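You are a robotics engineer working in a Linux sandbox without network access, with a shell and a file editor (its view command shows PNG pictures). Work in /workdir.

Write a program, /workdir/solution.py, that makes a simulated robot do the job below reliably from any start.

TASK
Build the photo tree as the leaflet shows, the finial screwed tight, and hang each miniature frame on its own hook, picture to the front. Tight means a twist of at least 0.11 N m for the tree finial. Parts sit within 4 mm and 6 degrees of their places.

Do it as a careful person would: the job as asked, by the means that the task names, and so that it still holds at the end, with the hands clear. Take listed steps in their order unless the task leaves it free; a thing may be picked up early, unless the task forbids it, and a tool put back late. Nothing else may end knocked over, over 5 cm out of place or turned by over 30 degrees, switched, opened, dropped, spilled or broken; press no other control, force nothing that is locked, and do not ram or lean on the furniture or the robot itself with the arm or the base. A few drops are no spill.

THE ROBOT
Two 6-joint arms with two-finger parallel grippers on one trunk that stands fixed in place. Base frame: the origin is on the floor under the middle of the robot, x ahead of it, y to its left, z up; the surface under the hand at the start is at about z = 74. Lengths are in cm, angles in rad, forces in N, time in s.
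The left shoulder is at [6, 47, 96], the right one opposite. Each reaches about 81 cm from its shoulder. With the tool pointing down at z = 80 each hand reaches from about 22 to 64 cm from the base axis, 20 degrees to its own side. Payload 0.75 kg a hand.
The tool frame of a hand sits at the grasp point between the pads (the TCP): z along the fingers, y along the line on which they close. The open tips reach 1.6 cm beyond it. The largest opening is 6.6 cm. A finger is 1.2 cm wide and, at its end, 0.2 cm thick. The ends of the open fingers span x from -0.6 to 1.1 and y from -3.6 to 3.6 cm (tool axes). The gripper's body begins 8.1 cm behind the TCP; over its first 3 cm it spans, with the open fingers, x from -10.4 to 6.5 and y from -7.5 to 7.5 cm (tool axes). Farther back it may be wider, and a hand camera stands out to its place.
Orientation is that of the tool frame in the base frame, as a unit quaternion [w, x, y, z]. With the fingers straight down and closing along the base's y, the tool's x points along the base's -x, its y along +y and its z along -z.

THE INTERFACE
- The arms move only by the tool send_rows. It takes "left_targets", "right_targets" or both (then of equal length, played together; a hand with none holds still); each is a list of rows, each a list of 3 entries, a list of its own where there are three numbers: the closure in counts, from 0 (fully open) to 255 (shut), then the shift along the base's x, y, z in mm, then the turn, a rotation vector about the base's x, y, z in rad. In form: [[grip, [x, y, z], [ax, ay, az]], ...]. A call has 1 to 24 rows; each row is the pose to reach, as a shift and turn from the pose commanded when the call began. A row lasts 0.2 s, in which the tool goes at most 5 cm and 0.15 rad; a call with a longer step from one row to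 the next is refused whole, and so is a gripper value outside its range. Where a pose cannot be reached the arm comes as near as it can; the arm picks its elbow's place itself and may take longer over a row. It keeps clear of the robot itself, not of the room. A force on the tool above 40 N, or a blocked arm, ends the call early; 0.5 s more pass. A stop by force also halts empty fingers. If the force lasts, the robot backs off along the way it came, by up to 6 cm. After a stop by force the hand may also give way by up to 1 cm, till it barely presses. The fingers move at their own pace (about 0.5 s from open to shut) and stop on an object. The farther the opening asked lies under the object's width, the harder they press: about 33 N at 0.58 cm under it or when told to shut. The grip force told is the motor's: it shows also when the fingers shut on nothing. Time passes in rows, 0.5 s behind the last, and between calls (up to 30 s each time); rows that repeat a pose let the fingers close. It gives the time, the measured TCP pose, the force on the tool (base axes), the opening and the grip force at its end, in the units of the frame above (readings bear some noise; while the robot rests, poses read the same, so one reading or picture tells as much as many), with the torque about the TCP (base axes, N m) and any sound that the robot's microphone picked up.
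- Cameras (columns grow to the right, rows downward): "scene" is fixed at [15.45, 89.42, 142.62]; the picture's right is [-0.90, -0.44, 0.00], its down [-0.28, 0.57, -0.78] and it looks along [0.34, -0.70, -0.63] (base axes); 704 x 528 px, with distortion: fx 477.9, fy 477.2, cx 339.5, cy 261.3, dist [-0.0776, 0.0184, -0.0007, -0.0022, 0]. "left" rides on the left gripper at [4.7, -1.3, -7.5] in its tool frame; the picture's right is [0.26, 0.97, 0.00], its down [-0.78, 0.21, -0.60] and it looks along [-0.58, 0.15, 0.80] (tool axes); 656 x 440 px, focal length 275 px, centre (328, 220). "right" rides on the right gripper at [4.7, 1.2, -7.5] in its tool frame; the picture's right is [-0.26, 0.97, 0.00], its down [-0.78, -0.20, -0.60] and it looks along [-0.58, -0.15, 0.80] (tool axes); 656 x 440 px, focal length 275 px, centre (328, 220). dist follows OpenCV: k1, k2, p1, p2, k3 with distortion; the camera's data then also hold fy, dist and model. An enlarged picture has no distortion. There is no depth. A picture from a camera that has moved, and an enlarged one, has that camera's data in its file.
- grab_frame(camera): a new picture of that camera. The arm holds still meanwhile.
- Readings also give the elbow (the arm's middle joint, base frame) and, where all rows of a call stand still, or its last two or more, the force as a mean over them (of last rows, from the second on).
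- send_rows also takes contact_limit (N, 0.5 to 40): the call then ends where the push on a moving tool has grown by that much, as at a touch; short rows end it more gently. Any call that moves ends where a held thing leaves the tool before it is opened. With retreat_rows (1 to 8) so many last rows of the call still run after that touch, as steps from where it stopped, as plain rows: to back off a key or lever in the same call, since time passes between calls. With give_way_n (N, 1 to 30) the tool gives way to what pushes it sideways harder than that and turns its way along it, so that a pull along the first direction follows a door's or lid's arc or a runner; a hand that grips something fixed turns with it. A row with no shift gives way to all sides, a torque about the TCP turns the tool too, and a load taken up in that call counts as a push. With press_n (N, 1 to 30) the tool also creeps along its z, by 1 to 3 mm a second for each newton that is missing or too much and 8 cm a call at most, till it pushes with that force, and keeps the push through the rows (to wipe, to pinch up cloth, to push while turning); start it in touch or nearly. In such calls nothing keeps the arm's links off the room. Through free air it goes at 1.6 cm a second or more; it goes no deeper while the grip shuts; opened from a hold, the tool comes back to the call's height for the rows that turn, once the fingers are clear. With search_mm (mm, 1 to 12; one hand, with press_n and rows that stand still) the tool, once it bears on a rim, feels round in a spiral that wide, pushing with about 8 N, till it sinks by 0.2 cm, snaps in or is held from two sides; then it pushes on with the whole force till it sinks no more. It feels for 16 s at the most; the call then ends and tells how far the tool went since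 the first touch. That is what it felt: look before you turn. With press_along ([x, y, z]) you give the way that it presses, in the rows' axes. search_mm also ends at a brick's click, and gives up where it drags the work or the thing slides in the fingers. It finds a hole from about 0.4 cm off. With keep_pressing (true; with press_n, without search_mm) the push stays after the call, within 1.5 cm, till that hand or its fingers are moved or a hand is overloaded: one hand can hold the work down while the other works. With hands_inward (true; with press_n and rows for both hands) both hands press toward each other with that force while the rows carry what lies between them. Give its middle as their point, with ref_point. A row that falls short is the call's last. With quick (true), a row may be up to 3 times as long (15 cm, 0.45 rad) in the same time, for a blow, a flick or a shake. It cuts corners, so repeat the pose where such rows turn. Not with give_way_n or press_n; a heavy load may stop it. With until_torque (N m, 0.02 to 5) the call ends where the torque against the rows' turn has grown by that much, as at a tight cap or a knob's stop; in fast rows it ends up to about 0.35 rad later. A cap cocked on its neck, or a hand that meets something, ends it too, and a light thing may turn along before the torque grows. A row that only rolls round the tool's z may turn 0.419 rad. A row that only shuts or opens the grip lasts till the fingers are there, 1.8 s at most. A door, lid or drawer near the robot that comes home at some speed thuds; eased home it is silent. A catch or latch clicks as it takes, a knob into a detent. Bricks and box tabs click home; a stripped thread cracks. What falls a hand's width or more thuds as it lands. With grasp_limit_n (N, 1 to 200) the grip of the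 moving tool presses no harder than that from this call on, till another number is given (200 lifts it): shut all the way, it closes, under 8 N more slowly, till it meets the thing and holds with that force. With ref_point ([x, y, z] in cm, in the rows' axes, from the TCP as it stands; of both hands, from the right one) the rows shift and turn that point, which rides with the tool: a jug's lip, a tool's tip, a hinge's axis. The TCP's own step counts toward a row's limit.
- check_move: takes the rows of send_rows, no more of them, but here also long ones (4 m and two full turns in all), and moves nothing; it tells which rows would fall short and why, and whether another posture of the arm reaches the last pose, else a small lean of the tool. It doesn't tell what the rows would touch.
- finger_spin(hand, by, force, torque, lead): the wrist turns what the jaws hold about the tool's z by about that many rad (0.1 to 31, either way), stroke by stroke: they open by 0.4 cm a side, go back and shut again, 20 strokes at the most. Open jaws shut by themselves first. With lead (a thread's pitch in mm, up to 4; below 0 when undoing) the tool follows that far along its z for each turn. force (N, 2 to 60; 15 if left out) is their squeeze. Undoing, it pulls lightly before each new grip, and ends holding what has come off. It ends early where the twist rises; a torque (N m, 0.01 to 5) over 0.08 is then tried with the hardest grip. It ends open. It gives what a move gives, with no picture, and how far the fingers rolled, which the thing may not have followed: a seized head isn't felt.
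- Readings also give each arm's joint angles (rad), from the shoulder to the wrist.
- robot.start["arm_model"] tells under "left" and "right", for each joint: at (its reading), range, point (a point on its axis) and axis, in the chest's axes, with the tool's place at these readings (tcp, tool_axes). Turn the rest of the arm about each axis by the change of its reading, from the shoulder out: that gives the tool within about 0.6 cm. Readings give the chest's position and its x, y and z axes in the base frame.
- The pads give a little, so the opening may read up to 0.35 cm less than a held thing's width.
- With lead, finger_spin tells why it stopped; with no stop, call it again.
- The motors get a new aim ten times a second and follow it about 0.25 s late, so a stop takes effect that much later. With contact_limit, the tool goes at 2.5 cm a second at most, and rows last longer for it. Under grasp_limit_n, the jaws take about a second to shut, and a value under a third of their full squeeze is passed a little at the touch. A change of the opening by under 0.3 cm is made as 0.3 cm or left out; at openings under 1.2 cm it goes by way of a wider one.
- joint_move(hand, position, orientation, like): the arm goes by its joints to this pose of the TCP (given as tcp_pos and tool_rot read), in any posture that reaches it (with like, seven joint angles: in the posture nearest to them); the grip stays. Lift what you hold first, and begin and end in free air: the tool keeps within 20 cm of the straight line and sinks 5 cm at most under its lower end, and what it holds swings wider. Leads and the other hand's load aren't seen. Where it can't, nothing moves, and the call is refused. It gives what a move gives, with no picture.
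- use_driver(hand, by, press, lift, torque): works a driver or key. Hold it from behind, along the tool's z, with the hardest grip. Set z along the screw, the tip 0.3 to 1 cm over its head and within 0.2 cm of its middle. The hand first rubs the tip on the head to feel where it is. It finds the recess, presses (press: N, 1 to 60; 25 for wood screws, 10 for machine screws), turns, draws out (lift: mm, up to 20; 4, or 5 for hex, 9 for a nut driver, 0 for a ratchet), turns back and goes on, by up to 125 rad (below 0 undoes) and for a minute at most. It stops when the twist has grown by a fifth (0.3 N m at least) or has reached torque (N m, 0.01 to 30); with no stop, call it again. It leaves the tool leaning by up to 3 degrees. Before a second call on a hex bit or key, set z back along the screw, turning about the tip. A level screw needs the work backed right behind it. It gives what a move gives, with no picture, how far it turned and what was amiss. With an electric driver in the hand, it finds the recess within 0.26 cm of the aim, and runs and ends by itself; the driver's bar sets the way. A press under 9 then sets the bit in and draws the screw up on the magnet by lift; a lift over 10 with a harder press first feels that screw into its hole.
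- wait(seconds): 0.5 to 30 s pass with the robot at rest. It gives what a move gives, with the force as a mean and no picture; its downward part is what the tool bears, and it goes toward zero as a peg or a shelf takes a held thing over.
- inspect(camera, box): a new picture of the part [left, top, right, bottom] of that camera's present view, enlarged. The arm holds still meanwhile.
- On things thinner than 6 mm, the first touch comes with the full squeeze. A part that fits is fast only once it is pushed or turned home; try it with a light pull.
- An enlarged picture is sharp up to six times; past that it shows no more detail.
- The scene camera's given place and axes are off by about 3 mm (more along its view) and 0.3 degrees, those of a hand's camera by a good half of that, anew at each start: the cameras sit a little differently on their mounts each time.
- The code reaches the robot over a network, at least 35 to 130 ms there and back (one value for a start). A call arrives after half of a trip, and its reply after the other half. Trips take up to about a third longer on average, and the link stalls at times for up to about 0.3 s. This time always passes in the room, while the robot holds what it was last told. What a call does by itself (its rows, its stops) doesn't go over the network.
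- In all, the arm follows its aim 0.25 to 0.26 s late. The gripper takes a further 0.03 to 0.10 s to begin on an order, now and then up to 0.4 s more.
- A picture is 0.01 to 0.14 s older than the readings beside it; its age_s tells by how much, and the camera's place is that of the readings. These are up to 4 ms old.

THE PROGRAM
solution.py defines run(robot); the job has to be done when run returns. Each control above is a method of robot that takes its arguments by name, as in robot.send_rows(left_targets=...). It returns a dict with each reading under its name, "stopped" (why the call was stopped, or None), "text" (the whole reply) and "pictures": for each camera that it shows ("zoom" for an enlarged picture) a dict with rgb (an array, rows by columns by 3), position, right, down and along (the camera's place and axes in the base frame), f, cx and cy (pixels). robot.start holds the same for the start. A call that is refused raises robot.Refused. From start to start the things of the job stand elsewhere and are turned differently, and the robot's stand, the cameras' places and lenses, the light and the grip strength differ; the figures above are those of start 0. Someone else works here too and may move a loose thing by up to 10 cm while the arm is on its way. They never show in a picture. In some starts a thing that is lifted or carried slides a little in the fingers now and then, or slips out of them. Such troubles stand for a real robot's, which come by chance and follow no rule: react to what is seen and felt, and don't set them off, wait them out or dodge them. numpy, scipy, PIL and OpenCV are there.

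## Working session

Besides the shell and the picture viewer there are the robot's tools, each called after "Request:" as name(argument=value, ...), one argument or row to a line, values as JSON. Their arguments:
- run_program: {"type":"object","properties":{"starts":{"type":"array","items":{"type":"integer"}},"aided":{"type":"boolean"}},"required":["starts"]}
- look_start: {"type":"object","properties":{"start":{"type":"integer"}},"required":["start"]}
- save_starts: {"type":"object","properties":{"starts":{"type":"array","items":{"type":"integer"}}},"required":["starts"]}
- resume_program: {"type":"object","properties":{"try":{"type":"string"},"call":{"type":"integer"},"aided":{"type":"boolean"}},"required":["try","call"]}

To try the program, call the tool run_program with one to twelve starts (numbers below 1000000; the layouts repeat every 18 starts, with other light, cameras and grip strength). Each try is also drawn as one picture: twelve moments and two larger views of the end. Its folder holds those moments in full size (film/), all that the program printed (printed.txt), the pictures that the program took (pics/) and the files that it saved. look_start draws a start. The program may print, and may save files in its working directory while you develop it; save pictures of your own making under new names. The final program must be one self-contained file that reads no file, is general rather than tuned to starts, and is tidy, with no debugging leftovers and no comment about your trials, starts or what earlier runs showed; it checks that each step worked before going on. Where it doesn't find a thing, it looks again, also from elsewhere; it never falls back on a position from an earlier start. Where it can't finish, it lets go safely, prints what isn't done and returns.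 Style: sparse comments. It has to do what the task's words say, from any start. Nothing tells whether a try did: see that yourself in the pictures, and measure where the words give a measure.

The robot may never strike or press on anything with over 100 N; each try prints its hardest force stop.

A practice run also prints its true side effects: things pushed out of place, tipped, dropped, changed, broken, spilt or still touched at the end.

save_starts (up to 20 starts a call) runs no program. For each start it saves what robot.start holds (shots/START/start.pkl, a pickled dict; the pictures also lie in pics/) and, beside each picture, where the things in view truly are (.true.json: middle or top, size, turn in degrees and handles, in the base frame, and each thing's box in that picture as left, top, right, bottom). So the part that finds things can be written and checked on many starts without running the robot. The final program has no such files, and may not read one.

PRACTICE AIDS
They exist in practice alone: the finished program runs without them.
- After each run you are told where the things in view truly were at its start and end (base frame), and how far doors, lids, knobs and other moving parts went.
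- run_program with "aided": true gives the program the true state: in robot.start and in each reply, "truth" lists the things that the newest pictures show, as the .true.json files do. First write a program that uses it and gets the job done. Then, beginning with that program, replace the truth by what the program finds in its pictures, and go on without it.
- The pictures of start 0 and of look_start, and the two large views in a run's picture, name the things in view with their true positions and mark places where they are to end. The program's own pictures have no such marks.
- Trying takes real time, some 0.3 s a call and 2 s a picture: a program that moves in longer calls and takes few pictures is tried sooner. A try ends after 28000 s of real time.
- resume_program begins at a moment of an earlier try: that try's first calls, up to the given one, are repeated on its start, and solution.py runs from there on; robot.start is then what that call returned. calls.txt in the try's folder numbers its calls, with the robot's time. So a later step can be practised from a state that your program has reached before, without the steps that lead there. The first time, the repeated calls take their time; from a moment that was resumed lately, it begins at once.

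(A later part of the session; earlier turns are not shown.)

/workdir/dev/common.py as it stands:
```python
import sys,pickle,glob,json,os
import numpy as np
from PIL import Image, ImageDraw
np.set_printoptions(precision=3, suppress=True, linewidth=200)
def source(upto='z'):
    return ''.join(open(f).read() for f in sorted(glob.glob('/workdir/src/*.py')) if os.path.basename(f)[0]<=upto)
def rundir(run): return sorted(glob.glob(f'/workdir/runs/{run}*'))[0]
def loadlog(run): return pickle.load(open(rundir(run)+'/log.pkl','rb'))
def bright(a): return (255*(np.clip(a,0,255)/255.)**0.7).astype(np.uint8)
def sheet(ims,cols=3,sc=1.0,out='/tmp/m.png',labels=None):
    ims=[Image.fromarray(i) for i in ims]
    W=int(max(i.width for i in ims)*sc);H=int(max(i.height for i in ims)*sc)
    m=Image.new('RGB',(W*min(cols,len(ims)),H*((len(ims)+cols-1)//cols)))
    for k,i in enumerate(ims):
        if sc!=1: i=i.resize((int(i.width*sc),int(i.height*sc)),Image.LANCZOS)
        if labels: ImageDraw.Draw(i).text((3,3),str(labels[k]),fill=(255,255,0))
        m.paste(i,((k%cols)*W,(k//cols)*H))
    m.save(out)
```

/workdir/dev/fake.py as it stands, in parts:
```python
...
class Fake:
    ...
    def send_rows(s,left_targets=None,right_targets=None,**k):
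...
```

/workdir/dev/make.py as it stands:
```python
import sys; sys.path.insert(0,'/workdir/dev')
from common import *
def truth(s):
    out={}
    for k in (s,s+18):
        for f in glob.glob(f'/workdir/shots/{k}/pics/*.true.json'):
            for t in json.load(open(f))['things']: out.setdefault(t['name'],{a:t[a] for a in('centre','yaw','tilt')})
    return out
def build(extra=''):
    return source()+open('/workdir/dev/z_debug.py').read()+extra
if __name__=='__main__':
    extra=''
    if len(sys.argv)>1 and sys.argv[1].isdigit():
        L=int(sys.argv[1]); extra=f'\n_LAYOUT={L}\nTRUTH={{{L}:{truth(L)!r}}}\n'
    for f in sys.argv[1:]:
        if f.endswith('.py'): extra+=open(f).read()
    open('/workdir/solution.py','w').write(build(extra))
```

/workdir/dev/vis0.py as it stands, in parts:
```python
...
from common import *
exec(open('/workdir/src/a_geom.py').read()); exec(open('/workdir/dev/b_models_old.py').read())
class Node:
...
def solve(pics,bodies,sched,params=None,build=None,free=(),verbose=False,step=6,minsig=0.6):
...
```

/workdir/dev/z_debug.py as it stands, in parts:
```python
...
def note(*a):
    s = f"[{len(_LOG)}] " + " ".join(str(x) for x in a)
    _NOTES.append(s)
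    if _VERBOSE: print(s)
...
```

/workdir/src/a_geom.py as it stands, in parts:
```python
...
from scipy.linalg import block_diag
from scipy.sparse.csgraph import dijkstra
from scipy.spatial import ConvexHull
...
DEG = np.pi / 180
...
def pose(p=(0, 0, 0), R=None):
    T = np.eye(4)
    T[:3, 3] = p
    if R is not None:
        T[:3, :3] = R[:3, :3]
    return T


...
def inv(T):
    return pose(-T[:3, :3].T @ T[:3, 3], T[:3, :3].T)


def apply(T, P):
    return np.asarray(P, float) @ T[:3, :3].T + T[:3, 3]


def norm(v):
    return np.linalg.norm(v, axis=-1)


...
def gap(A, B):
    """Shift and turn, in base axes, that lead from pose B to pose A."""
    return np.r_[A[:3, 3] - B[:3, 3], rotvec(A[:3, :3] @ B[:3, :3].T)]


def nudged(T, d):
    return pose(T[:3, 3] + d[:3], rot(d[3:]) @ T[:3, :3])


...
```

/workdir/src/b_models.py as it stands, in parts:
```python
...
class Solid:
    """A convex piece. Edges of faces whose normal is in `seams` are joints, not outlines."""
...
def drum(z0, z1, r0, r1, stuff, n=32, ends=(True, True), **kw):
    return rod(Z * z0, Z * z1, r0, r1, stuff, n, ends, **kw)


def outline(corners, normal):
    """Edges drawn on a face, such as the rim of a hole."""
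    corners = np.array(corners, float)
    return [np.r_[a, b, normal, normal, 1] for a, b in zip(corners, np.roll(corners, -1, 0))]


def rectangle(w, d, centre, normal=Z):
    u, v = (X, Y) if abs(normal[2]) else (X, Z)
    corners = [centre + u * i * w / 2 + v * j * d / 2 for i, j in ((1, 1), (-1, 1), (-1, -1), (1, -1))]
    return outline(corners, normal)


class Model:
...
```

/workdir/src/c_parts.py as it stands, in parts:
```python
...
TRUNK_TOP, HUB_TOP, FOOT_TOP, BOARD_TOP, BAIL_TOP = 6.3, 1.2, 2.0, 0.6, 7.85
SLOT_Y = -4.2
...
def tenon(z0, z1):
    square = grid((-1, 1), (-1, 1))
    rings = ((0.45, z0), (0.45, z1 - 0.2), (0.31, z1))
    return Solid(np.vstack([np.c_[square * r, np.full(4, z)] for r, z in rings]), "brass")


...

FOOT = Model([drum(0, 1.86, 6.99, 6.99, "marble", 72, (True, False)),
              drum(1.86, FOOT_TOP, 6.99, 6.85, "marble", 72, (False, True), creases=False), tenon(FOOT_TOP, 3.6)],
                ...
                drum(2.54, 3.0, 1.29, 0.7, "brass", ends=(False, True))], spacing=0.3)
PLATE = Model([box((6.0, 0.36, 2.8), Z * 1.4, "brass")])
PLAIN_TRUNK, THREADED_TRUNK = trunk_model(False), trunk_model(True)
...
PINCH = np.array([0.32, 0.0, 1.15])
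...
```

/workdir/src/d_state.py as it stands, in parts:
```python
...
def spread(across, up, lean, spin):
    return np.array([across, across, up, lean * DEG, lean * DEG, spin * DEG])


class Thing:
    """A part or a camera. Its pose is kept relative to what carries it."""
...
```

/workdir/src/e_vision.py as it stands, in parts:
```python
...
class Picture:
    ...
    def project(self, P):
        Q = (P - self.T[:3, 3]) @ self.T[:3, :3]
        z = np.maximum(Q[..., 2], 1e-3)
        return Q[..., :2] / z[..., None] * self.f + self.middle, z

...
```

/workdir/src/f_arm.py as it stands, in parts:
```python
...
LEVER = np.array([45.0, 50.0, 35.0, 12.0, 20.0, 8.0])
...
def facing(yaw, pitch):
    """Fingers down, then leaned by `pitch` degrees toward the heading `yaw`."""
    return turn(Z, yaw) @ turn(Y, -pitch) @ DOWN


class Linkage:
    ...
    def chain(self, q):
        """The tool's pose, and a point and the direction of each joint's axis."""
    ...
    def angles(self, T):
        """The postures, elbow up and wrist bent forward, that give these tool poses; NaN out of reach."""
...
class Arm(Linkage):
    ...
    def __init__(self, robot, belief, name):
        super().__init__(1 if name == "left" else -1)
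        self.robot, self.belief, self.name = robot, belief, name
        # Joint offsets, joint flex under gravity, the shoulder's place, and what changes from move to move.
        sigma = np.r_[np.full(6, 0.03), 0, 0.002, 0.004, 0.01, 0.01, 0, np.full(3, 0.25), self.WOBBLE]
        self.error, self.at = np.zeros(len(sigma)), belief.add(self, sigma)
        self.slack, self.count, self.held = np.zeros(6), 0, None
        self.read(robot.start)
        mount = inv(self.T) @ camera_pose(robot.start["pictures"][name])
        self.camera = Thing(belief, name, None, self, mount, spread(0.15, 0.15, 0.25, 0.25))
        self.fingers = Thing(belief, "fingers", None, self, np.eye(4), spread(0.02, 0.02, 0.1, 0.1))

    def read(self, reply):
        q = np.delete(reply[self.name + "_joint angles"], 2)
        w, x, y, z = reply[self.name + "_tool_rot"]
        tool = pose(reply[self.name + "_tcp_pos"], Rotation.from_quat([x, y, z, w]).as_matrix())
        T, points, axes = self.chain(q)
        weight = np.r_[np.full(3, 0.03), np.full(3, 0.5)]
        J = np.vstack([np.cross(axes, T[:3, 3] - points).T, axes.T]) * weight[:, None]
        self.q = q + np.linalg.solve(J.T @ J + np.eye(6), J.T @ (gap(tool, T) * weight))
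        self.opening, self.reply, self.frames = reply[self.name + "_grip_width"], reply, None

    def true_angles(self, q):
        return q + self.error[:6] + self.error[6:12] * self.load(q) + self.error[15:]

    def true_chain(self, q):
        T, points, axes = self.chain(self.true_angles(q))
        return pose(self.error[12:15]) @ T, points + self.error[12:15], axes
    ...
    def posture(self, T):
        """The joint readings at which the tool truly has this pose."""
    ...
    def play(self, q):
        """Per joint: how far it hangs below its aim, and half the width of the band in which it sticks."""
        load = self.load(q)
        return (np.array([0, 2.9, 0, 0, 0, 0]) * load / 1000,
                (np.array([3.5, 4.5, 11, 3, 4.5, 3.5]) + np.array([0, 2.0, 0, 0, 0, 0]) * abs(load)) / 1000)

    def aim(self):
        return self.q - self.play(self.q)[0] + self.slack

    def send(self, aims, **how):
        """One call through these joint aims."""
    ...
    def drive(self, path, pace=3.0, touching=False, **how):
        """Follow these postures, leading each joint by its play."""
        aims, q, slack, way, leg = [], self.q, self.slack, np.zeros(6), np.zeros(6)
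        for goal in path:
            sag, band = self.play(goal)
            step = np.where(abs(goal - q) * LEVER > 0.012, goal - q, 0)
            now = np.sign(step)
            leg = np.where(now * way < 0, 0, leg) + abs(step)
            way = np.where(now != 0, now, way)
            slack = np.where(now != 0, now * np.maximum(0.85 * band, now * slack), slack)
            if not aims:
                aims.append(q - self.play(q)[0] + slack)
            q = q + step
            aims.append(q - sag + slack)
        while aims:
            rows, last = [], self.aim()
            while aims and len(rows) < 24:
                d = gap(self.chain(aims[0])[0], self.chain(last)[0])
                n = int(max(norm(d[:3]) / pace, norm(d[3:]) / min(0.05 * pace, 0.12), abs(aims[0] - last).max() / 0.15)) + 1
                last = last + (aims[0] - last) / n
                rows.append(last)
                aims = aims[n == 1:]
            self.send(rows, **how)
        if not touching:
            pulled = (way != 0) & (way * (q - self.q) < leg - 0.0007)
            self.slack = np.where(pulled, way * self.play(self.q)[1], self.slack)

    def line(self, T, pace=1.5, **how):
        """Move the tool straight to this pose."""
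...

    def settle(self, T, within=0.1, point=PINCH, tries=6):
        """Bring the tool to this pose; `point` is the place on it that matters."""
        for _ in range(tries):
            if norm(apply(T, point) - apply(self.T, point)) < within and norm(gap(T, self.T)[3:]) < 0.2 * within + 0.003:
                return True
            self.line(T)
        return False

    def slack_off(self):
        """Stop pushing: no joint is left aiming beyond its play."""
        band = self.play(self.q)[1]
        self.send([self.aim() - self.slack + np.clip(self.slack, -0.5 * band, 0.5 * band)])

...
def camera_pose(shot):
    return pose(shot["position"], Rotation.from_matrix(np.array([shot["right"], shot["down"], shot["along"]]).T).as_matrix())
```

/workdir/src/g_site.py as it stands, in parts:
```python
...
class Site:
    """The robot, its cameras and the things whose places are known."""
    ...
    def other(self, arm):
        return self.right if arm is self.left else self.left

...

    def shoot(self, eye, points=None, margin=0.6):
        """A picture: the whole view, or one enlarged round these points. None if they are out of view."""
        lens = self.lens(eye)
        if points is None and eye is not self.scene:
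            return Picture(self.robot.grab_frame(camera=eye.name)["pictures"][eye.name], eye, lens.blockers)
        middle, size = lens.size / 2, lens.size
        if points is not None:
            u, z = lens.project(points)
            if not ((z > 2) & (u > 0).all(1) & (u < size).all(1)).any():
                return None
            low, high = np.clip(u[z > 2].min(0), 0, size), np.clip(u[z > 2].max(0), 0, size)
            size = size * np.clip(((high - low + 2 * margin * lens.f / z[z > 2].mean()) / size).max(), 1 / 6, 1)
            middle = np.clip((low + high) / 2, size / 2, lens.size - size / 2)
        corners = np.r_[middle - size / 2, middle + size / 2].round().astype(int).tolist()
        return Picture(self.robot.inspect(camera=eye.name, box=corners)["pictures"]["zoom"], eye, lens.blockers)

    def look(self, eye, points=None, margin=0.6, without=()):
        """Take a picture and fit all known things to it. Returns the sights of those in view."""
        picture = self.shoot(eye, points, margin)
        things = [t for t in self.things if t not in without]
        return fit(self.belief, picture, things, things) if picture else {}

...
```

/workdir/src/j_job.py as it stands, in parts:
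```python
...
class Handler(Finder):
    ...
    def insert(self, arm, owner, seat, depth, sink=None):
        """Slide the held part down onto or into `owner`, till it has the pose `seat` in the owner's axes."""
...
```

View /tmp/m.png

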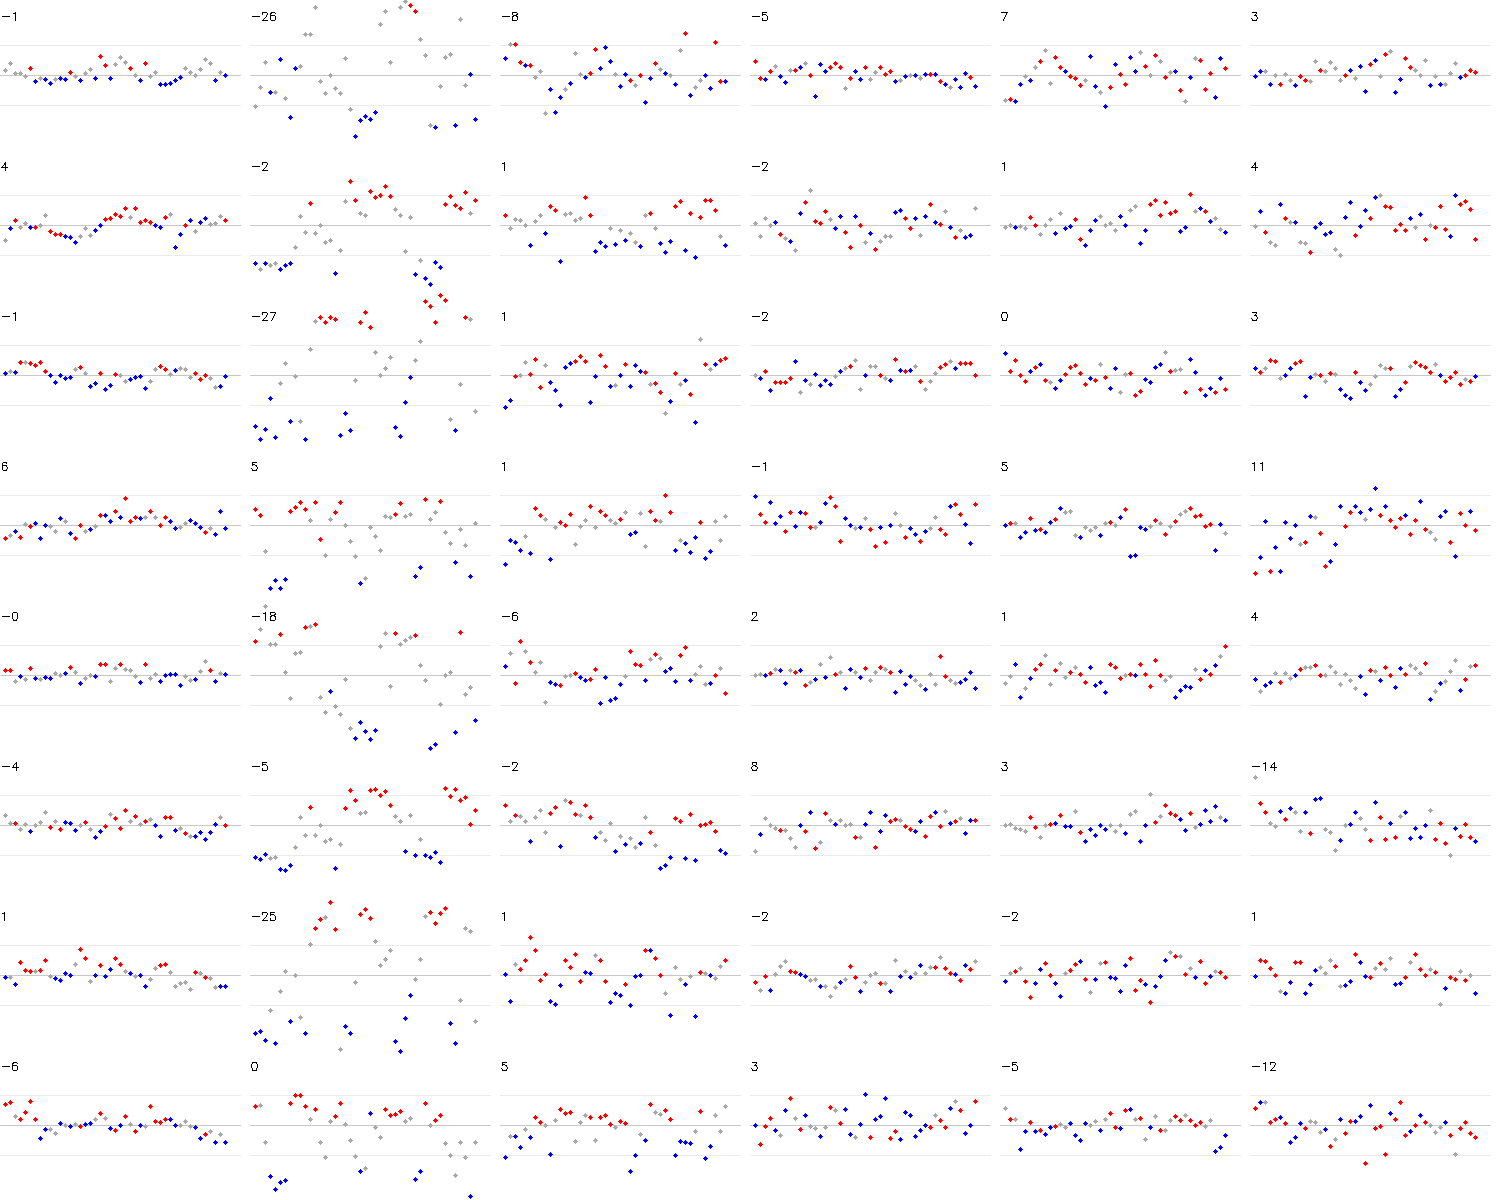

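```bash
cd /workdir; python3 - <<'E'
import sys; sys.path.insert(0,'/workdir/dev')
from common import *
st,log=loadlog('009_start4')
np.set_printoptions(precision=6)
for n,k,d in log:
    if d.get('pictures'):
        print(n,k,{a:b for a,b in list(d['pictures'].values())[0].items()}); 
        if n=='inspect' and k['camera']!='scene': break
print({a:b for a,b in log[0][2].items() if a!='text'})
E
```

```text
inspect {'camera': 'scene', 'box': [251, 217, 369, 305]} {'position': array([-28.72,  71.05, 184.17]), 'right': array([-0.7715, -0.6363,  0.    ]), 'down': array([-0.4531,  0.5494, -0.702 ]), 'along': array([ 0.4467, -0.5416, -0.7122]), 'f': 4008.9, 'cx': 527.6, 'cy': 264.1, 'age_s': 0.103}
inspect {'camera': 'scene', 'box': [75, 286, 330, 478]} {'position': array([-28.72,  71.05, 184.17]), 'right': array([-0.7715, -0.6363,  0.    ]), 'down': array([-0.4531,  0.5494, -0.702 ]), 'along': array([ 0.4467, -0.5416, -0.7122]), 'f': 1800.8, 'cx': 723.8, 'cy': -66.2, 'age_s': 0.104}
inspect {'camera': 'scene', 'box': [324, 146, 473, 258]} {'position': array([-28.72,  71.05, 184.17]), 'right': array([-0.7715, -0.6363,  0.    ]), 'down': array([-0.4531,  0.5494, -0.702 ]), 'along': array([ 0.4467, -0.5416, -0.7122]), 'f': 3136.2, 'cx': 75.3, 'cy': 540.1, 'age_s': 0.089}
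grab_frame {'camera': 'left'} {'position': array([ 29.02,  27.88, 100.44]), 'right': array([0.0925, 0.9949, 0.0404]), 'down': array([ 0.8824, -0.1006,  0.4596]), 'along': array([ 0.4612, -0.0068, -0.8873]), 'f': 274.6, 'cx': 328.0, 'cy': 220.0, 'age_s': 0.092}
inspect {'camera': 'left', 'box': [155, 89, 483, 309]} {'position': array([ 29.03,  27.87, 100.44]), 'right': array([0.0925, 0.9949, 0.0402]), 'down': array([ 0.8823, -0.1006,  0.4599]), 'along': array([ 0.4615, -0.007 , -0.8871]), 'f': 549.3, 'cx': 346.0, 'cy': 262.0, 'age_s': 0.094}
{'stopped': None, 't': 4.7, 'left_tcp_pos': [20.93, 43.94, 105.66], 'left_tool_rot': [-0.005, -0.002, 1.0, 0.002], 'left_wrist_force': [7.1, -3.4, 6.5], 'left_ft_torque': [-0.08, -0.04, 0.05], 'left_grip_width': 6.6, 'left_grip_force': 0.1, 'left_joint angles': [0.202, -0.686, 0.0, 2.168, 0.0, 1.672, 0.206], 'left_elbow': [-8.11, 49.9, 123.0], 'right_tcp_pos': [39.09, -34.07, 102.14], 'right_tool_rot': [-0.004, -0.001, 1.0, -0.001], 'right_wrist_force': [0.9, 0.5, 0.7], 'right_ft_torque': [0.05, 0.16, -0.01], 'right_grip_width': 6.6, 'right_grip_force': 0.1, 'right_joint angles': [0.372, 0.0, 0.0, 1.702, 0.0, 1.449, 0.37], 'right_elbow': [11.5, -44.81, 125.99], "left joints allow a turn about the tool's z of": [3.142, -2.793], 'chest position': [0.0, 0.01, 96.0], 'chest axes': [[1.0, 0.0, 0.0], [0.0, 1.0, 0.0], [0.0, 0.0, 1.0]], 'pictures': {}}
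```

```bash
cd /workdir; python3 - <<'E'
import re
p='src/f_arm.py'; s=open(p).read()
s=s.replace('''        mount = inv(self.T) @ camera_pose(robot.start["pictures"][name])
        self.camera = Thing(belief, name, None, self, mount, spread(0.15, 0.15, 0.25, 0.25))''','''        self.mount = inv(self.T) @ camera_pose(robot.start["pictures"][name])
        self.camera = Thing(belief, name, None, self, self.mount, spread(0.15, 0.15, 0.25, 0.25))''')
a=s.index('    def read(self, reply):'); b=s.index('    def true_angles')
s=s[:a]+'''    def read(self, reply):
        self.q = np.delete(reply[self.name + "_joint angles"], 2)
        self.opening, self.reply = reply[self.name + "_grip_width"], reply
        turned = Rotation.from_quat(np.roll(reply[self.name + "_tool_rot"], -1)).as_matrix()
        self.refine(pose(reply[self.name + "_tcp_pos"], turned), 0.5)

    def refine(self, tool, turn_weight):
        """Joint angles are rounded; the tool's pose tells them more finely."""
        T, points, axes = self.chain(self.q)
        weight = np.r_[np.full(3, 0.1), np.full(3, turn_weight)]
        J = np.vstack([np.cross(axes, T[:3, 3] - points).T, axes.T]) * weight[:, None]
        self.q = self.q + np.linalg.solve(J.T @ J + np.eye(6), J.T @ (gap(tool, T) * weight))
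        self.frames = None

'''+s[b:]
s=s.replace("np.array([3.5, 4.5, 11, 3, 4.5, 3.5]) + np.array([0, 2.0, 0, 0, 0, 0])","np.array([2.2, 8, 5.5, 1.7, 2.2, 2]) + np.array([0, 1.45, 0, 0, 0, 0])")
s=s.replace('''        while aims:
            rows, last''','''        aims += [aims[-1]] * 3
        while aims:
            rows, last''')
open(p,'w').write(s)
p='src/g_site.py'; s=open(p).read()
a=s.index('    def shoot('); b=s.index('    def look(')
s=s[:a]+'''    def shoot(self, eye, points=None, margin=0.6):
        """A picture: the whole view, or one enlarged round these points. None if they are out of view."""
        lens = self.lens(eye)
        middle, size = lens.size / 2, lens.size
        if points is not None:
            u, z = lens.project(points)
            if not ((z > 2) & (u > 0).all(1) & (u < size).all(1)).any():
                return None
            low, high = np.clip(u[z > 2].min(0), 0, size), np.clip(u[z > 2].max(0), 0, size)
            size = size * np.clip(((high - low + 2 * margin * lens.f / z[z > 2].mean()) / size).max(), 1 / 6, 1)
            middle = np.clip((low + high) / 2, size / 2, lens.size - size / 2)
        if points is None and eye is not self.scene:
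            shot = self.robot.grab_frame(camera=eye.name)["pictures"][eye.name]
        else:
            corners = np.r_[middle - size / 2, middle + size / 2].round().astype(int).tolist()
            shot = self.robot.inspect(camera=eye.name, box=corners)["pictures"]["zoom"]
        if eye.parent:
            eye.parent.refine(camera_pose(shot) @ inv(eye.parent.mount), 4)
        return Picture(shot, eye, lens.blockers)

'''+s[b:]
open(p,'w').write(s)
p='src/c_parts.py'; s=open(p).read()
a=s.index('FOOT = Model'); b=s.index('PLATE = Model')
s=s[:a]+'''FOOT = Model([lathe(((6.99, 0), (6.99, 1.86), (6.85, FOOT_TOP)), "marble", 72), tenon(FOOT_TOP, 3.6)],
             rectangle(6.12, 0.48, np.array([0, SLOT_Y, FOOT_TOP])))
FINIAL = Model([drum(0, 1.11, 0.8, 0.8, "brass", ends=(True, False)),
                lathe(((0.8, 1.11), (1.29, 1.49), (1.29, 2.54), (0.7, 3.0)), "brass", 32)], spacing=0.3)
'''+s[b:]
open(p,'w').write(s)
p='src/b_models.py'; s=open(p).read()
s=s.replace('''def outline(corners''','''def lathe(profile, stuff, n):
    t = np.arange(n) * 2 * np.pi / n
    return Solid(np.vstack([np.c_[r * np.cos(t), r * np.sin(t), np.full(n, z)] for r, z in profile]), stuff, creases=False)


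def outline(corners''')
open(p,'w').write(s)
E
cat > dev/x_settle.py <<'E'

def _run(robot):
    site=Site(robot); rng=np.random.default_rng(1)
    for arm in site.arms:
        s=arm.side
        for p,yaw,pitch in (((36,3*s,100),-50*s,10),((34,30*s,97),0,35)):
            if abs(p[1])<10:
                o=site.other(arm); o.drive([o.angles(pose((21,44*o.side,106))@facing(0,0))])
            T0=pose(p)@facing(yaw,pitch)
            arm.drive([arm.angles(T0)]); arm.send([arm.aim()]*4)
            E=[]
            for i in range(8):
                T=nudged(T0,rng.normal(size=6)*spread(1,1,2,2)); e=[]
                for k in range(5):
                    arm.line(T); d=gap(arm.T,T); e.append([norm(d[:3])*10,norm(d[3:])/DEG])
                    note(i,k,np.round((arm.q-arm.posture(T))*1000,1),np.round(d[:3]*10,1))
                E.append(e)
            print(arm.name,p,np.sqrt((np.array(E)**2).mean(0)).T.round(2).tolist())
E
python3 dev/make.py 4 dev/x_settle.py
```

```text
(no output)
```

Request:
run_program(
  starts=[4],
)

```text
start 4: the program ran to its end; ended at 297 s after 170 calls; force stops 0; side effects: none; picture: runs/011_start4/film.png
truly, at the start (base frame, cm): plain trunk piece middle [49.8, 17.4, 79.1], turned -96.0 degrees; long branch middle [41.1, 36.9, 77.5], turned -6.0 degrees; plain trunk piece middle [42.8, 18.1, 79.1], turned -96.0 degrees; middle branch middle [44.5, 30.6, 77.5], turned -6.0 degrees; threaded trunk piece middle [35.8, 18.7, 78.8], turned -96.0 degrees; short branch middle [48.4, 24.1, 77.5], turned -6.0 degrees; title plate middle [33.6, -40.5, 76.0], turned -86.0 degrees; red miniature frame middle [42.1, -39.9, 78.6], turned -86.0 degrees; blue miniature frame middle [50.0, -31.0, 78.6], turned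 -86.0 degrees; green miniature frame middle [42.7, -48.2, 78.6], turned -86.0 degrees; yellow miniature frame middle [50.6, -39.3, 78.6], turned -86.0 degrees; white miniature frame middle [51.1, -47.6, 78.6], turned -86.0 degrees; purple miniature frame middle [41.5, -31.6, 78.6], turned -86.0 degrees; tree finial middle [27.7, 21.8, 76.1], turned 52.0 degrees; tree foot middle [45.0, -8.0, 75.8], turned -90.0 degrees; miniature board middle [41.1, -40.0, 74.8], turned -86.0 degrees
truly, at the end (base frame, cm): plain trunk piece middle [49.8, 17.4, 79.1], turned -96.0 degrees; long branch middle [41.1, 36.9, 77.5], turned -6.0 degrees; plain trunk piece middle [42.8, 18.1, 79.1], turned -96.0 degrees; middle branch middle [44.5, 30.6, 77.5], turned -6.0 degrees; threaded trunk piece middle [35.8, 18.7, 78.8], turned -96.0 degrees; short branch middle [48.4, 24.1, 77.5], turned -6.0 degrees; title plate middle [33.6, -40.5, 76.0], turned -86.0 degrees; red miniature frame middle [42.1, -39.9, 78.6], turned -86.0 degrees; blue miniature frame middle [50.0, -31.0, 78.6], turned -86.0 degrees; green miniature frame middle [42.7, -48.2, 78.6], turned -86.0 degrees; yellow miniature frame middle [50.6, -39.3, 78.6], turned -86.0 degrees; white miniature frame middle [51.1, -47.6, 78.6], turned -86.0 degrees; purple miniature frame middle [41.5, -31.6, 78.6], turned -86.0 degrees; tree finial middle [27.7, 21.8, 76.1], turned 52.0 degrees; miniature board middle [41.1, -40.0, 74.8], turned -86.0 degrees; tree foot middle [45.0, -8.0, 75.8], turned -90.0 degrees
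left (36, 3, 100) [[1.84, 1.11, 1.35, 1.27, 0.94], [0.33, 0.25, 0.32, 0.31, 0.28]]
left (34, 30, 97) [[1.63, 1.04, 1.27, 1.06, 1.51], [0.31, 0.3, 0.3, 0.38, 0.47]]
right (36, -3, 100) [[1.88, 1.12, 1.42, 1.35, 1.47], [0.3, 0.31, 0.28, 0.27, 0.26]]
right (34, -30, 97) [[1.5, 1.14, 1.06, 0.65, 1.1], [0.33, 0.27, 0.31, 0.24, 0.28]]
calls 170 wall 140 cpu 1
```

```bash
cd /workdir; cat > dev/x_settle.py <<'E'

def _run(robot):
    site=Site(robot); rng=np.random.default_rng(1)
    arm=site.left; s=1
    o=site.other(arm); o.drive([o.angles(pose((21,44*o.side,106))@facing(0,0))])
    T0=pose((36,3,100))@facing(-50,10)
    arm.drive([arm.angles(T0)]); arm.send([arm.aim()]*4)
    for mm,n in ((0.05,1),(0.2,1),(0.2,8),(0.5,1),(0.5,12),(1,1),(1,20),(3,1),(3,20)):
        D=[]
        for i in range(10):
            T=arm.T; v=np.array([0.7,0.7,0])*mm*(1 if i<5 else -1)
            rows=[[0,(v*min((k+1)/n,1)).tolist(),[0,0,0]] for k in range(n+4)]
            arm.read(robot.send_rows(left_targets=rows)); D.append(gap(arm.T,T)/spread(0.1,0.1,1,1))
        D=np.array(D); print(mm,n,'along',np.round(D[:,:2]@[0.7,0.7],1),'across',np.round((D[:,:2]@[0.7,-0.7]).std(),2),'z',D[:,2].std().round(2),'rot',D[:,3:].std().round(2))
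E
python3 dev/make.py 4 dev/x_settle.py
```

```text
(no output)
```

Request:
run_program(
  starts=[4],
)

```text
start 4: the program ran to its end; ended at 267 s after 93 calls; force stops 0; side effects: none; picture: runs/012_start4/film.png
truly, at the start (base frame, cm): plain trunk piece middle [49.8, 17.4, 79.1], turned -96.0 degrees; long branch middle [41.1, 36.9, 77.5], turned -6.0 degrees; plain trunk piece middle [42.8, 18.1, 79.1], turned -96.0 degrees; middle branch middle [44.5, 30.6, 77.5], turned -6.0 degrees; threaded trunk piece middle [35.8, 18.7, 78.8], turned -96.0 degrees; short branch middle [48.4, 24.1, 77.5], turned -6.0 degrees; title plate middle [33.6, -40.5, 76.0], turned -86.0 degrees; red miniature frame middle [42.1, -39.9, 78.6], turned -86.0 degrees; blue miniature frame middle [50.0, -31.0, 78.6], turned -86.0 degrees; green miniature frame middle [42.7, -48.2, 78.6], turned -86.0 degrees; yellow miniature frame middle [50.6, -39.3, 78.6], turned -86.0 degrees; white miniature frame middle [51.1, -47.6, 78.6], turned -86.0 degrees; purple miniature frame middle [41.5, -31.6, 78.6], turned -86.0 degrees; tree finial middle [27.7, 21.8, 76.1], turned 52.0 degrees; tree foot middle [45.0, -8.0, 75.8], turned -90.0 degrees; miniature board middle [41.1, -40.0, 74.8], turned -86.0 degrees
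truly, at the end (base frame, cm): plain trunk piece middle [49.8, 17.4, 79.1], turned -96.0 degrees; long branch middle [41.1, 36.9, 77.5], turned -6.0 degrees; plain trunk piece middle [42.8, 18.1, 79.1], turned -96.0 degrees; middle branch middle [44.5, 30.6, 77.5], turned -6.0 degrees; threaded trunk piece middle [35.8, 18.7, 78.8], turned -96.0 degrees; short branch middle [48.4, 24.1, 77.5], turned -6.0 degrees; title plate middle [33.6, -40.5, 76.0], turned -86.0 degrees; red miniature frame middle [42.1, -39.9, 78.6], turned -86.0 degrees; blue miniature frame middle [50.0, -31.0, 78.6], turned -86.0 degrees; green miniature frame middle [42.7, -48.2, 78.6], turned -86.0 degrees; yellow miniature frame middle [50.6, -39.3, 78.6], turned -86.0 degrees; white miniature frame middle [51.1, -47.6, 78.6], turned -86.0 degrees; purple miniature frame middle [41.5, -31.6, 78.6], turned -86.0 degrees; tree finial middle [27.7, 21.8, 76.1], turned 52.0 degrees; tree foot middle [45.0, -8.0, 75.8], turned -90.0 degrees; branch board middle [40.2, 27.9, 75.4], turned -96.0 degrees
0.05 1 along [ 0.2 -0.   0.2  0.1  0.1  0.1  0.1 -0.   0.1  0. ] across 0.07 z 0.07 rot 0.03
0.2 1 along [ 0.2  0.1  0.1  0.1  0.1  0.1  0.1 -0.2  0.1 -0.1] across 0.16 z 0.16 rot 0.03
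0.2 8 along [ 0.1 -0.   0.1  0.1  0.1  0.1  0.2  0.   0.   0.1] across 0.09 z 0.11 rot 0.01
0.5 1 along [-0.2 -0.  -0.   0.1  0.7  0.2 -0.   0.1 -0.1 -0.2] across 0.12 z 0.13 rot 0.03
0.5 12 along [-0.1 -0.3  0.   0.1  0.2  0.4  0.1 -0.1 -0.1 -0.2] across 0.11 z 0.22 rot 0.03
1 1 along [-0.   0.1  0.9  0.1  1.3  0.1  0.1 -0.1 -0.1 -1.3] across 0.08 z 0.23 rot 0.03
1 20 along [-0.4  0.1  0.4  1.1  1.2  0.4 -0.4 -0.6 -0.8 -2. ] across 0.13 z 0.39 rot 0.04
3 1 along [-0.   3.6  2.5  2.3  3.2 -0.2 -2.5 -2.5 -3.1 -3.4] across 0.31 z 0.68 rot 0.07
3 20 along [ 0.4  3.   3.5  2.5  2.9 -0.3 -2.7 -3.8 -1.7 -3.6] across 0.38 z 0.96 rot 0.08
calls 93 wall 110 cpu 1
```

```bash
cd /workdir; python3 - <<'E'
p='src/f_arm.py'; s=open(p).read()
a=s.index('    def settle('); b=s.index('    def slack_off')
s=s[:a]+'''    def settle(self, T, within=0.1, point=PINCH, tries=6, give=(1, 1, 1), **how):
        """Bring the tool to this pose. `point` is the place on it that matters; `give` widens `within` per axis."""
        weight = 1 / np.r_[within * np.array(give), np.full(3, 0.008 + 0.05 * within)]
        for _ in range(tries):
            miss = gap(T @ pose(point), self.T @ pose(point)) * weight
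            if norm(miss) < 1:
                return True
            # Turning the shoulder or the elbow back is coarse, so the other joints make up small errors.
            _, points, axes = self.frames
            J = np.vstack([np.cross(axes, apply(self.T, point) - points).T, axes.T]) * weight[:, None]
            way = np.sign(self.slack) * (0, 1, 1, 0, 0, 0)
            fine = lsq_linear(J, miss, (np.where(way > 0, 0, -1), np.where(way < 0, 0, 1)), "bvls")
            if norm(fine.fun) < 0.7 and norm(fine.x * LEVER) < 0.8:
                self.drive([self.q + fine.x], **how)
            else:
                self.line(T, **how)
        return False

'''+s[b:]
open(p,'w').write(s)
p='src/a_geom.py'; s=open(p).read()
s=s.replace("from scipy.sparse","from scipy.optimize import lsq_linear\nfrom scipy.sparse")
open(p,'w').write(s)
E
cat > dev/x_settle.py <<'E'

def _run(robot):
    site=Site(robot); rng=np.random.default_rng(1)
    for arm in site.arms:
        s=arm.side
        for p,yaw,pitch in (((36,3*s,100),-50*s,10),((34,30*s,97),0,35)):
            if abs(p[1])<10:
                o=site.other(arm); o.drive([o.angles(pose((21,44*o.side,106))@facing(0,0))])
            T0=pose(p)@facing(yaw,pitch)
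            arm.drive([arm.angles(T0)]); arm.send([arm.aim()]*4)
            E=[]
            for i in range(8):
                T=nudged(T0,rng.normal(size=6)*spread(1,1,2,2)); e=[]
                for k in range(5):
                    arm.settle(T,0.03,0*Z,1,(1,1,3)); d=gap(arm.T,T); e.append([norm(d[:2])*10,abs(d[2])*10,norm(d[3:])/DEG])
                    note(i,k,np.round((arm.q-arm.posture(T))*1000,1),np.round(d[:3]*10,1),np.round(arm.slack*1000))
                E.append(e)
            print(arm.name,p,np.sqrt((np.array(E)**2).mean(0)).T.round(2).tolist())
E
python3 dev/make.py 4 dev/x_settle.py
```

```text
(no output)
```

Request:
run_program(
  starts=[4],
)

```text
start 4: the program ran to its end; ended at 285 s after 163 calls; force stops 0; side effects: none; picture: runs/013_start4/film.png
truly, at the start (base frame, cm): plain trunk piece middle [49.8, 17.4, 79.1], turned -96.0 degrees; long branch middle [41.1, 36.9, 77.5], turned -6.0 degrees; plain trunk piece middle [42.8, 18.1, 79.1], turned -96.0 degrees; middle branch middle [44.5, 30.6, 77.5], turned -6.0 degrees; threaded trunk piece middle [35.8, 18.7, 78.8], turned -96.0 degrees; short branch middle [48.4, 24.1, 77.5], turned -6.0 degrees; title plate middle [33.6, -40.5, 76.0], turned -86.0 degrees; red miniature frame middle [42.1, -39.9, 78.6], turned -86.0 degrees; blue miniature frame middle [50.0, -31.0, 78.6], turned -86.0 degrees; green miniature frame middle [42.7, -48.2, 78.6], turned -86.0 degrees; yellow miniature frame middle [50.6, -39.3, 78.6], turned -86.0 degrees; white miniature frame middle [51.1, -47.6, 78.6], turned -86.0 degrees; purple miniature frame middle [41.5, -31.6, 78.6], turned -86.0 degrees; tree finial middle [27.7, 21.8, 76.1], turned 52.0 degrees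; tree foot middle [45.0, -8.0, 75.8], turned -90.0 degrees; miniature board middle [41.1, -40.0, 74.8], turned -86.0 degrees
truly, at the end (base frame, cm): plain trunk piece middle [49.8, 17.4, 79.1], turned -96.0 degrees; long branch middle [41.1, 36.9, 77.5], turned -6.0 degrees; plain trunk piece middle [42.8, 18.1, 79.1], turned -96.0 degrees; middle branch middle [44.5, 30.6, 77.5], turned -6.0 degrees; threaded trunk piece middle [35.8, 18.7, 78.8], turned -96.0 degrees; short branch middle [48.4, 24.1, 77.5], turned -6.0 degrees; title plate middle [33.6, -40.5, 76.0], turned -86.0 degrees; red miniature frame middle [42.1, -39.9, 78.6], turned -86.0 degrees; blue miniature frame middle [50.0, -31.0, 78.6], turned -86.0 degrees; green miniature frame middle [42.7, -48.2, 78.6], turned -86.0 degrees; yellow miniature frame middle [50.6, -39.3, 78.6], turned -86.0 degrees; white miniature frame middle [51.1, -47.6, 78.6], turned -86.0 degrees; purple miniature frame middle [41.5, -31.6, 78.6], turned -86.0 degrees; tree finial middle [27.7, 21.8, 76.1], turned 52.0 degrees; miniature board middle [41.1, -40.0, 74.8], turned -86.0 degrees; tree foot middle [45.0, -8.0, 75.8], turned -90.0 degrees
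left (36, 3, 100) [[1.3, 0.85, 0.97, 0.89, 0.9], [1.69, 0.78, 1.2, 0.94, 0.64], [0.39, 0.3, 0.32, 0.44, 0.48]]
left (34, 30, 97) [[1.49, 0.96, 0.7, 0.64, 0.79], [1.06, 0.65, 0.66, 0.65, 0.85], [0.42, 0.23, 0.23, 0.38, 0.32]]
right (36, -3, 100) [[1.5, 0.84, 0.66, 0.55, 0.56], [1.91, 2.15, 1.32, 0.99, 0.74], [0.36, 0.35, 0.29, 0.31, 0.36]]
right (34, -30, 97) [[1.64, 0.92, 0.88, 0.79, 0.99], [0.91, 0.87, 0.93, 0.76, 0.64], [0.49, 0.32, 0.38, 0.33, 0.29]]
calls 163 wall 132 cpu 1
```

```bash
cd /workdir; head -60 runs/013_start4/notes.txt
```

```text
[4] 0 0 [-1.2 -2.4  1.7 -0.2 -0.4 -6.2] [0.3 0.7 0.7] [ -2. -20.   6.   2.  -2.  -2.]
[5] 0 1 [-1.  -5.5 10.9  1.2 -9.9 -6.3] [-0.   0.5 -0.4] [  3. -17.   6.   0.  -2.   8.]
[6] 0 2 [ 1.7 -6.   9.2  0.4 -6.7  4.6] [-1.2  0.1  0.3] [ 2. 23. -6. -2.  2.  2.]
[7] 0 3 [  0.2   5.6 -11.9   0.4   9.7   4.4] [ 0.2 -0.7  0.7] [-2. 20. -6. -2.  2. -6.]
[8] 0 4 [-0.2  5.1 -8.9  0.2  3.9 -2.3] [ 0.8 -0.9  0.2] [ -2. -22.   6.  -1.  -2.  -2.]
[9] 1 0 [-1.7 -5.1 12.2  3.9 -7.6 -8.9] [-0.5  1.  -1.1] [ 2. 20. -6. -2.  2.  2.]
[10] 1 1 [-1.9  2.4 -2.6  3.6  0.3 -0.2] [ 0.5 -0.3 -0.4] [ 4. 20. -6. -5.  2.  2.]
[11] 1 2 [ 2.   2.8 -3.7 -5.8  0.9  1.2] [ 0.4 -0.5 -0.2] [ 2. 19. -6. -2.  6.  1.]
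[12] 1 3 [ 2.   3.7 -6.1 -2.2 10.   4.9] [-0.9  0.2 -0.2] [-4. 18. -6.  2.  2. -3.]
[13] 1 4 [-2.2  5.6 -9.9  3.5  9.   1.1] [ 0.6 -0.1  0.1] [-2. 17. -6.  2. -2. -2.]
[14] 2 0 [-0.4 -5.3  6.4  0.3 -2.1  4. ] [-0.4  0.9  0.7] [ 2. 20. -6. -2. -2. -2.]
[15] 2 1 [-0.1  2.4 -3.2  0.4 -0.9 -0.1] [ 0.5 -0.8 -0.2] [ 2. 20. -6. -2.  2. -2.]
[16] 2 2 [-0.   3.1 -4.1  0.5 -0.4 -0.1] [ 0.5 -0.9 -0.3] [ 2. 19. -6. -2.  7. -2.]
[17] 2 3 [-0.3  3.1 -6.4  0.5 10.5 -3.3] [-0.3  0.6  0.1] [ 2. 19. -6. -2.  2.  1.]
[18] 2 4 [  0.1   7.1 -12.7   0.5  13.2  -3.2] [-0.  -0.2  0.1] [ 2. 20.  1. -2. -8.  5.]
[19] 3 0 [ 1.  -1.2 -4.6  1.2  7.4 -2.3] [-1.   0.1  1.9] [ -2. -20.  -6.   2.   2.   2.]
[20] 3 1 [ 1.3 -0.8 -1.7 -2.4 -1.2  6.6] [ 0.1 -0.6  1. ] [-3. 18.  6. -2. -2.  2.]
[21] 3 2 [ 0.2 -0.2  9.6 -2.5 -3.1 -2.5] [-0.4  1.3 -3. ] [-2. 18.  6.  4.  5. -2.]
[22] 3 3 [ -1.7   4.1 -12.8   0.9   8.2  -2.5] [ 1.1 -0.4  1.8] [-0. 20. -6.  2.  2.  4.]
[23] 3 4 [ -1.6  -4.1   8.4   2.9 -10.6   6.4] [ 0.4 -0.1 -0.3] [  3. -20.   6.  -0.  -2.   2.]
[24] 4 0 [-1.6 -1.2 -5.2  1.6  5.6 -5. ] [0.4 0.4 2.2] [  2. -20.   6.  -2.  -2.   2.]
[25] 4 1 [-0.3 -2.3 -1.4  1.3 -1.9 -4.9] [ 0.2 -0.5  1.7] [  2. -19.   6.  -3.  -2.   7.]
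[26] 4 2 [ 3.8 -2.7  5.5 -5.6 -4.8  7.1] [-0.9 -0.3 -0.2] [  2. -18.   6.  -2.  -2.   2.]
[27] 4 3 [-2.1 -3.3  8.5  4.8 -9.6  3.6] [ 0.2  0.  -0.7] [ -2. -18.   3.   2.  -2.  -2.]
[28] 4 4 [-0.3 -4.4  9.9 -2.  -9.8  1.8] [ 0.4  0.4 -0.6] [  2. -20.   1.  -2.  -2.  -2.]
[29] 5 0 [ 1.6  0.3  9.8  1.3  2.5 -5.4] [-2.1  1.  -3.3] [-2. 21. -6. -2.  2. -2.]
[30] 5 1 [ 0.7  1.4 -0.9  0.8 -4.8 -1.1] [ 0.2 -1.3 -0.4] [-2. 20. -6. -3. -2.  2.]
[31] 5 2 [-1.5  1.8 -0.3  1.4 -4.5 -1.2] [ 1.  -0.5 -0.8] [-2. 19. -8. -3.  9.  2.]
[32] 5 3 [-1.5  2.3 -2.4  1.3  9.6  1.7] [-0.4  1.5 -0.7] [ 3. 19. -6. -4.  2. -1.]
[33] 5 4 [ -0.8   3.3 -10.9   0.7  12.    0.6] [-0.1  0.6  1.4] [  2.  18.  -6.  -5. -10.  -2.]
[34] 6 0 [-0.8  4.  -3.4  0.1 -1.5 -2.6] [ 0.9 -0.7 -1. ] [  2. -20.   6.  -2.  -2.   2.]
[35] 6 1 [ 0.9 -3.4  5.2 -1.1 -5.3 -0.7] [-0.3 -0.1  0.3] [  2. -20.   6.  -0.   7.   2.]
[36] 6 2 [ 1.  -4.1  4.9 -1.1 -5.5  4.1] [-0.3 -0.2  0.8] [ -3. -19.   7.   3.  -3.  -3.]
[37] 6 3 [ 1.  -4.3  5.5 -1.  -7.9  4.1] [-0.1 -0.5  0.8] [ -4. -19.   9.   4.  -2.  -7.]
[38] 6 4 [ 0.9 -5.4  8.4 -3.1 -9.6  4.2] [ 0.2 -0.   0.5] [ -5. -18.   6.   6.  -0. -11.]
[39] 7 0 [  2.4   5.9 -10.7  -1.3   5.4  -1.5] [-0.2 -1.5  0.2] [-2. 20. -6.  2.  2. -2.]
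[40] 7 1 [-0.6  6.  -9.4 -0.6  3.4 -4.6] [ 1.1 -0.8 -0.2] [-2. 20. -7.  2. 10.  1.]
[41] 7 2 [-0.3  5.9 -7.3  4.7  7.8 -4.1] [-0.6 -0.4 -1. ] [  2.  20. -10.  -4.   2.   6.]
[42] 7 3 [-0.4  6.  -7.   4.   8.8  0.7] [-0.6 -0.2 -1.2] [  3.  20. -14.  -8.   2.   2.]
[43] 7 4 [ -1.    7.  -10.8  -5.   17.7   0.4] [ 0.6  1.8 -0.7] [ 4. 19. -6. -2.  2.  2.]
[46] 0 0 [ 2.   0.3 -1.8  1.6  0.8  5.3] [-0.2 -0.9  0.4] [ -2. -12.   6.   2.  -2.  -2.]
[47] 0 1 [-3.3 -3.   5.3 -0.4 -4.6 -6.6] [-0.2  1.2 -0.6] [ -2. -12.   6.  -2.  -2.  -2.]
[48] 0 2 [ 2.4 -0.2  3.2 -2.3 -1.   7.1] [-0.8 -0.1 -0.9] [ 2. 12. -6.  0.  2.  2.]
[49] 0 3 [-2.3  1.6 -0.   3.4 -0.6 -6.7] [ 0.1  0.3 -0.7] [-2. 11. -6.  2.  3. -2.]
[50] 0 4 [-2.2  2.1 -1.7  1.3  1.1 -5.6] [ 0.5  0.4 -0.2] [ 5. 10. -6. -2.  2.  2.]
[51] 1 0 [ 3.6 -1.9  0.9 -7.4  3.6 11.3] [-0.3  0.2  0.7] [ 2. 13. -6. -2.  2.  2.]
[52] 1 1 [ 0.  -1.3 -0.5  1.3  1.1 -4.6] [-0.1  0.1  0.5] [-2. 14. -6.  2. -2. -2.]
[52] 1 2 [ 0.  -1.3 -0.5  1.3  1.1 -4.6] [-0.1  0.1  0.5] [-2. 14. -6.  2. -2. -2.]
[52] 1 3 [ 0.  -1.3 -0.5  1.3  1.1 -4.6] [-0.1  0.1  0.5] [-2. 14. -6.  2. -2. -2.]
[52] 1 4 [ 0.  -1.3 -0.5  1.3  1.1 -4.6] [-0.1  0.1  0.5] [-2. 14. -6.  2. -2. -2.]
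[53] 2 0 [ 2.8 -0.4 -3.7 -6.9  2.7 14.1] [ 0.8 -0.7  1.7] [ -2. -12.   6.   2.  -2.  -2.]
[54] 2 1 [-3.3 -0.4 -0.7  4.4 -1.  -4.8] [0.4 0.4 0.2] [ -2. -12.   6.   2.  -2.  -2.]
[55] 2 2 [-0.7 -1.2  4.9 -5.4 -5.7  2.2] [-0.1  0.5 -0.7] [  2. -12.   6.  -2.   3.   2.]
[56] 2 3 [ 0.7 -1.3  5.6  0.1 -9.2 -4.8] [-0.8 -0.7 -1.1] [  2. -13.   5.  -9.  -2.  13.]
[57] 2 4 [-4.4  2.2  2.1  7.2 -4.9 -8.6] [-0.1  0.4 -1.6] [ -2.  12.  -6. -16.   2.  22.]
[58] 3 0 [  5.2   1.3  -3.6  12.3   5.4 -12.4] [-1.7 -2.  -0.2] [-2. 13. -6.  2.  2. -2.]
[59] 3 1 [-3.2  1.2 -4.5 -2.1  4.5  1.8] [1.4 0.9 1.1] [-2. 13. -5. -2.  3.  2.]
[60] 3 2 [-0.3  1.2 -4.3  1.6  4.  -2. ] [ 0.6 -0.2  0.8] [ 2. 14. -5.  2.  6. -2.]
[61] 3 3 [  0.4   0.9  -4.9   8.3   6.3 -11. ] [-0.2 -0.5  0.6] [ 2. 16. -4.  2.  2. -2.]
[62] 3 4 [ 0.1  1.2 -5.9 10.7  7.9 -7. ] [-0.3 -0.5  0.6] [-2. 17. -3. -6.  2.  2.]
```

```bash
cd /workdir; cat > dev/x_settle.py <<'E'

def _run(robot):
    site=Site(robot); rng=np.random.default_rng(1)
    arm=site.left; s=1
    o=site.other(arm); o.drive([o.angles(pose((21,44*o.side,106))@facing(0,0))])
    T0=pose((36,3,100))@facing(-50,10)
    arm.drive([arm.angles(T0)]); arm.send([arm.aim()]*4)
    for j,step in ((5,1.5),(4,1.5),(3,1.5),(0,1),(2,2)):
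        Q=[arm.q]
        for i in range(30):
            a=arm.aim()+np.eye(6)[j]*step/1000*(1 if i<15 else -1)
            arm.send([a]*3); Q.append(arm.q)
        Q=(np.array(Q)-Q[0])*1000
        note(j,step); 
        for k in range(6): note('  ',k,' '.join(f'{v:4.1f}' for v in Q[1:,k]))
E
python3 dev/make.py 4 dev/x_settle.py
```

```text
(no output)
```

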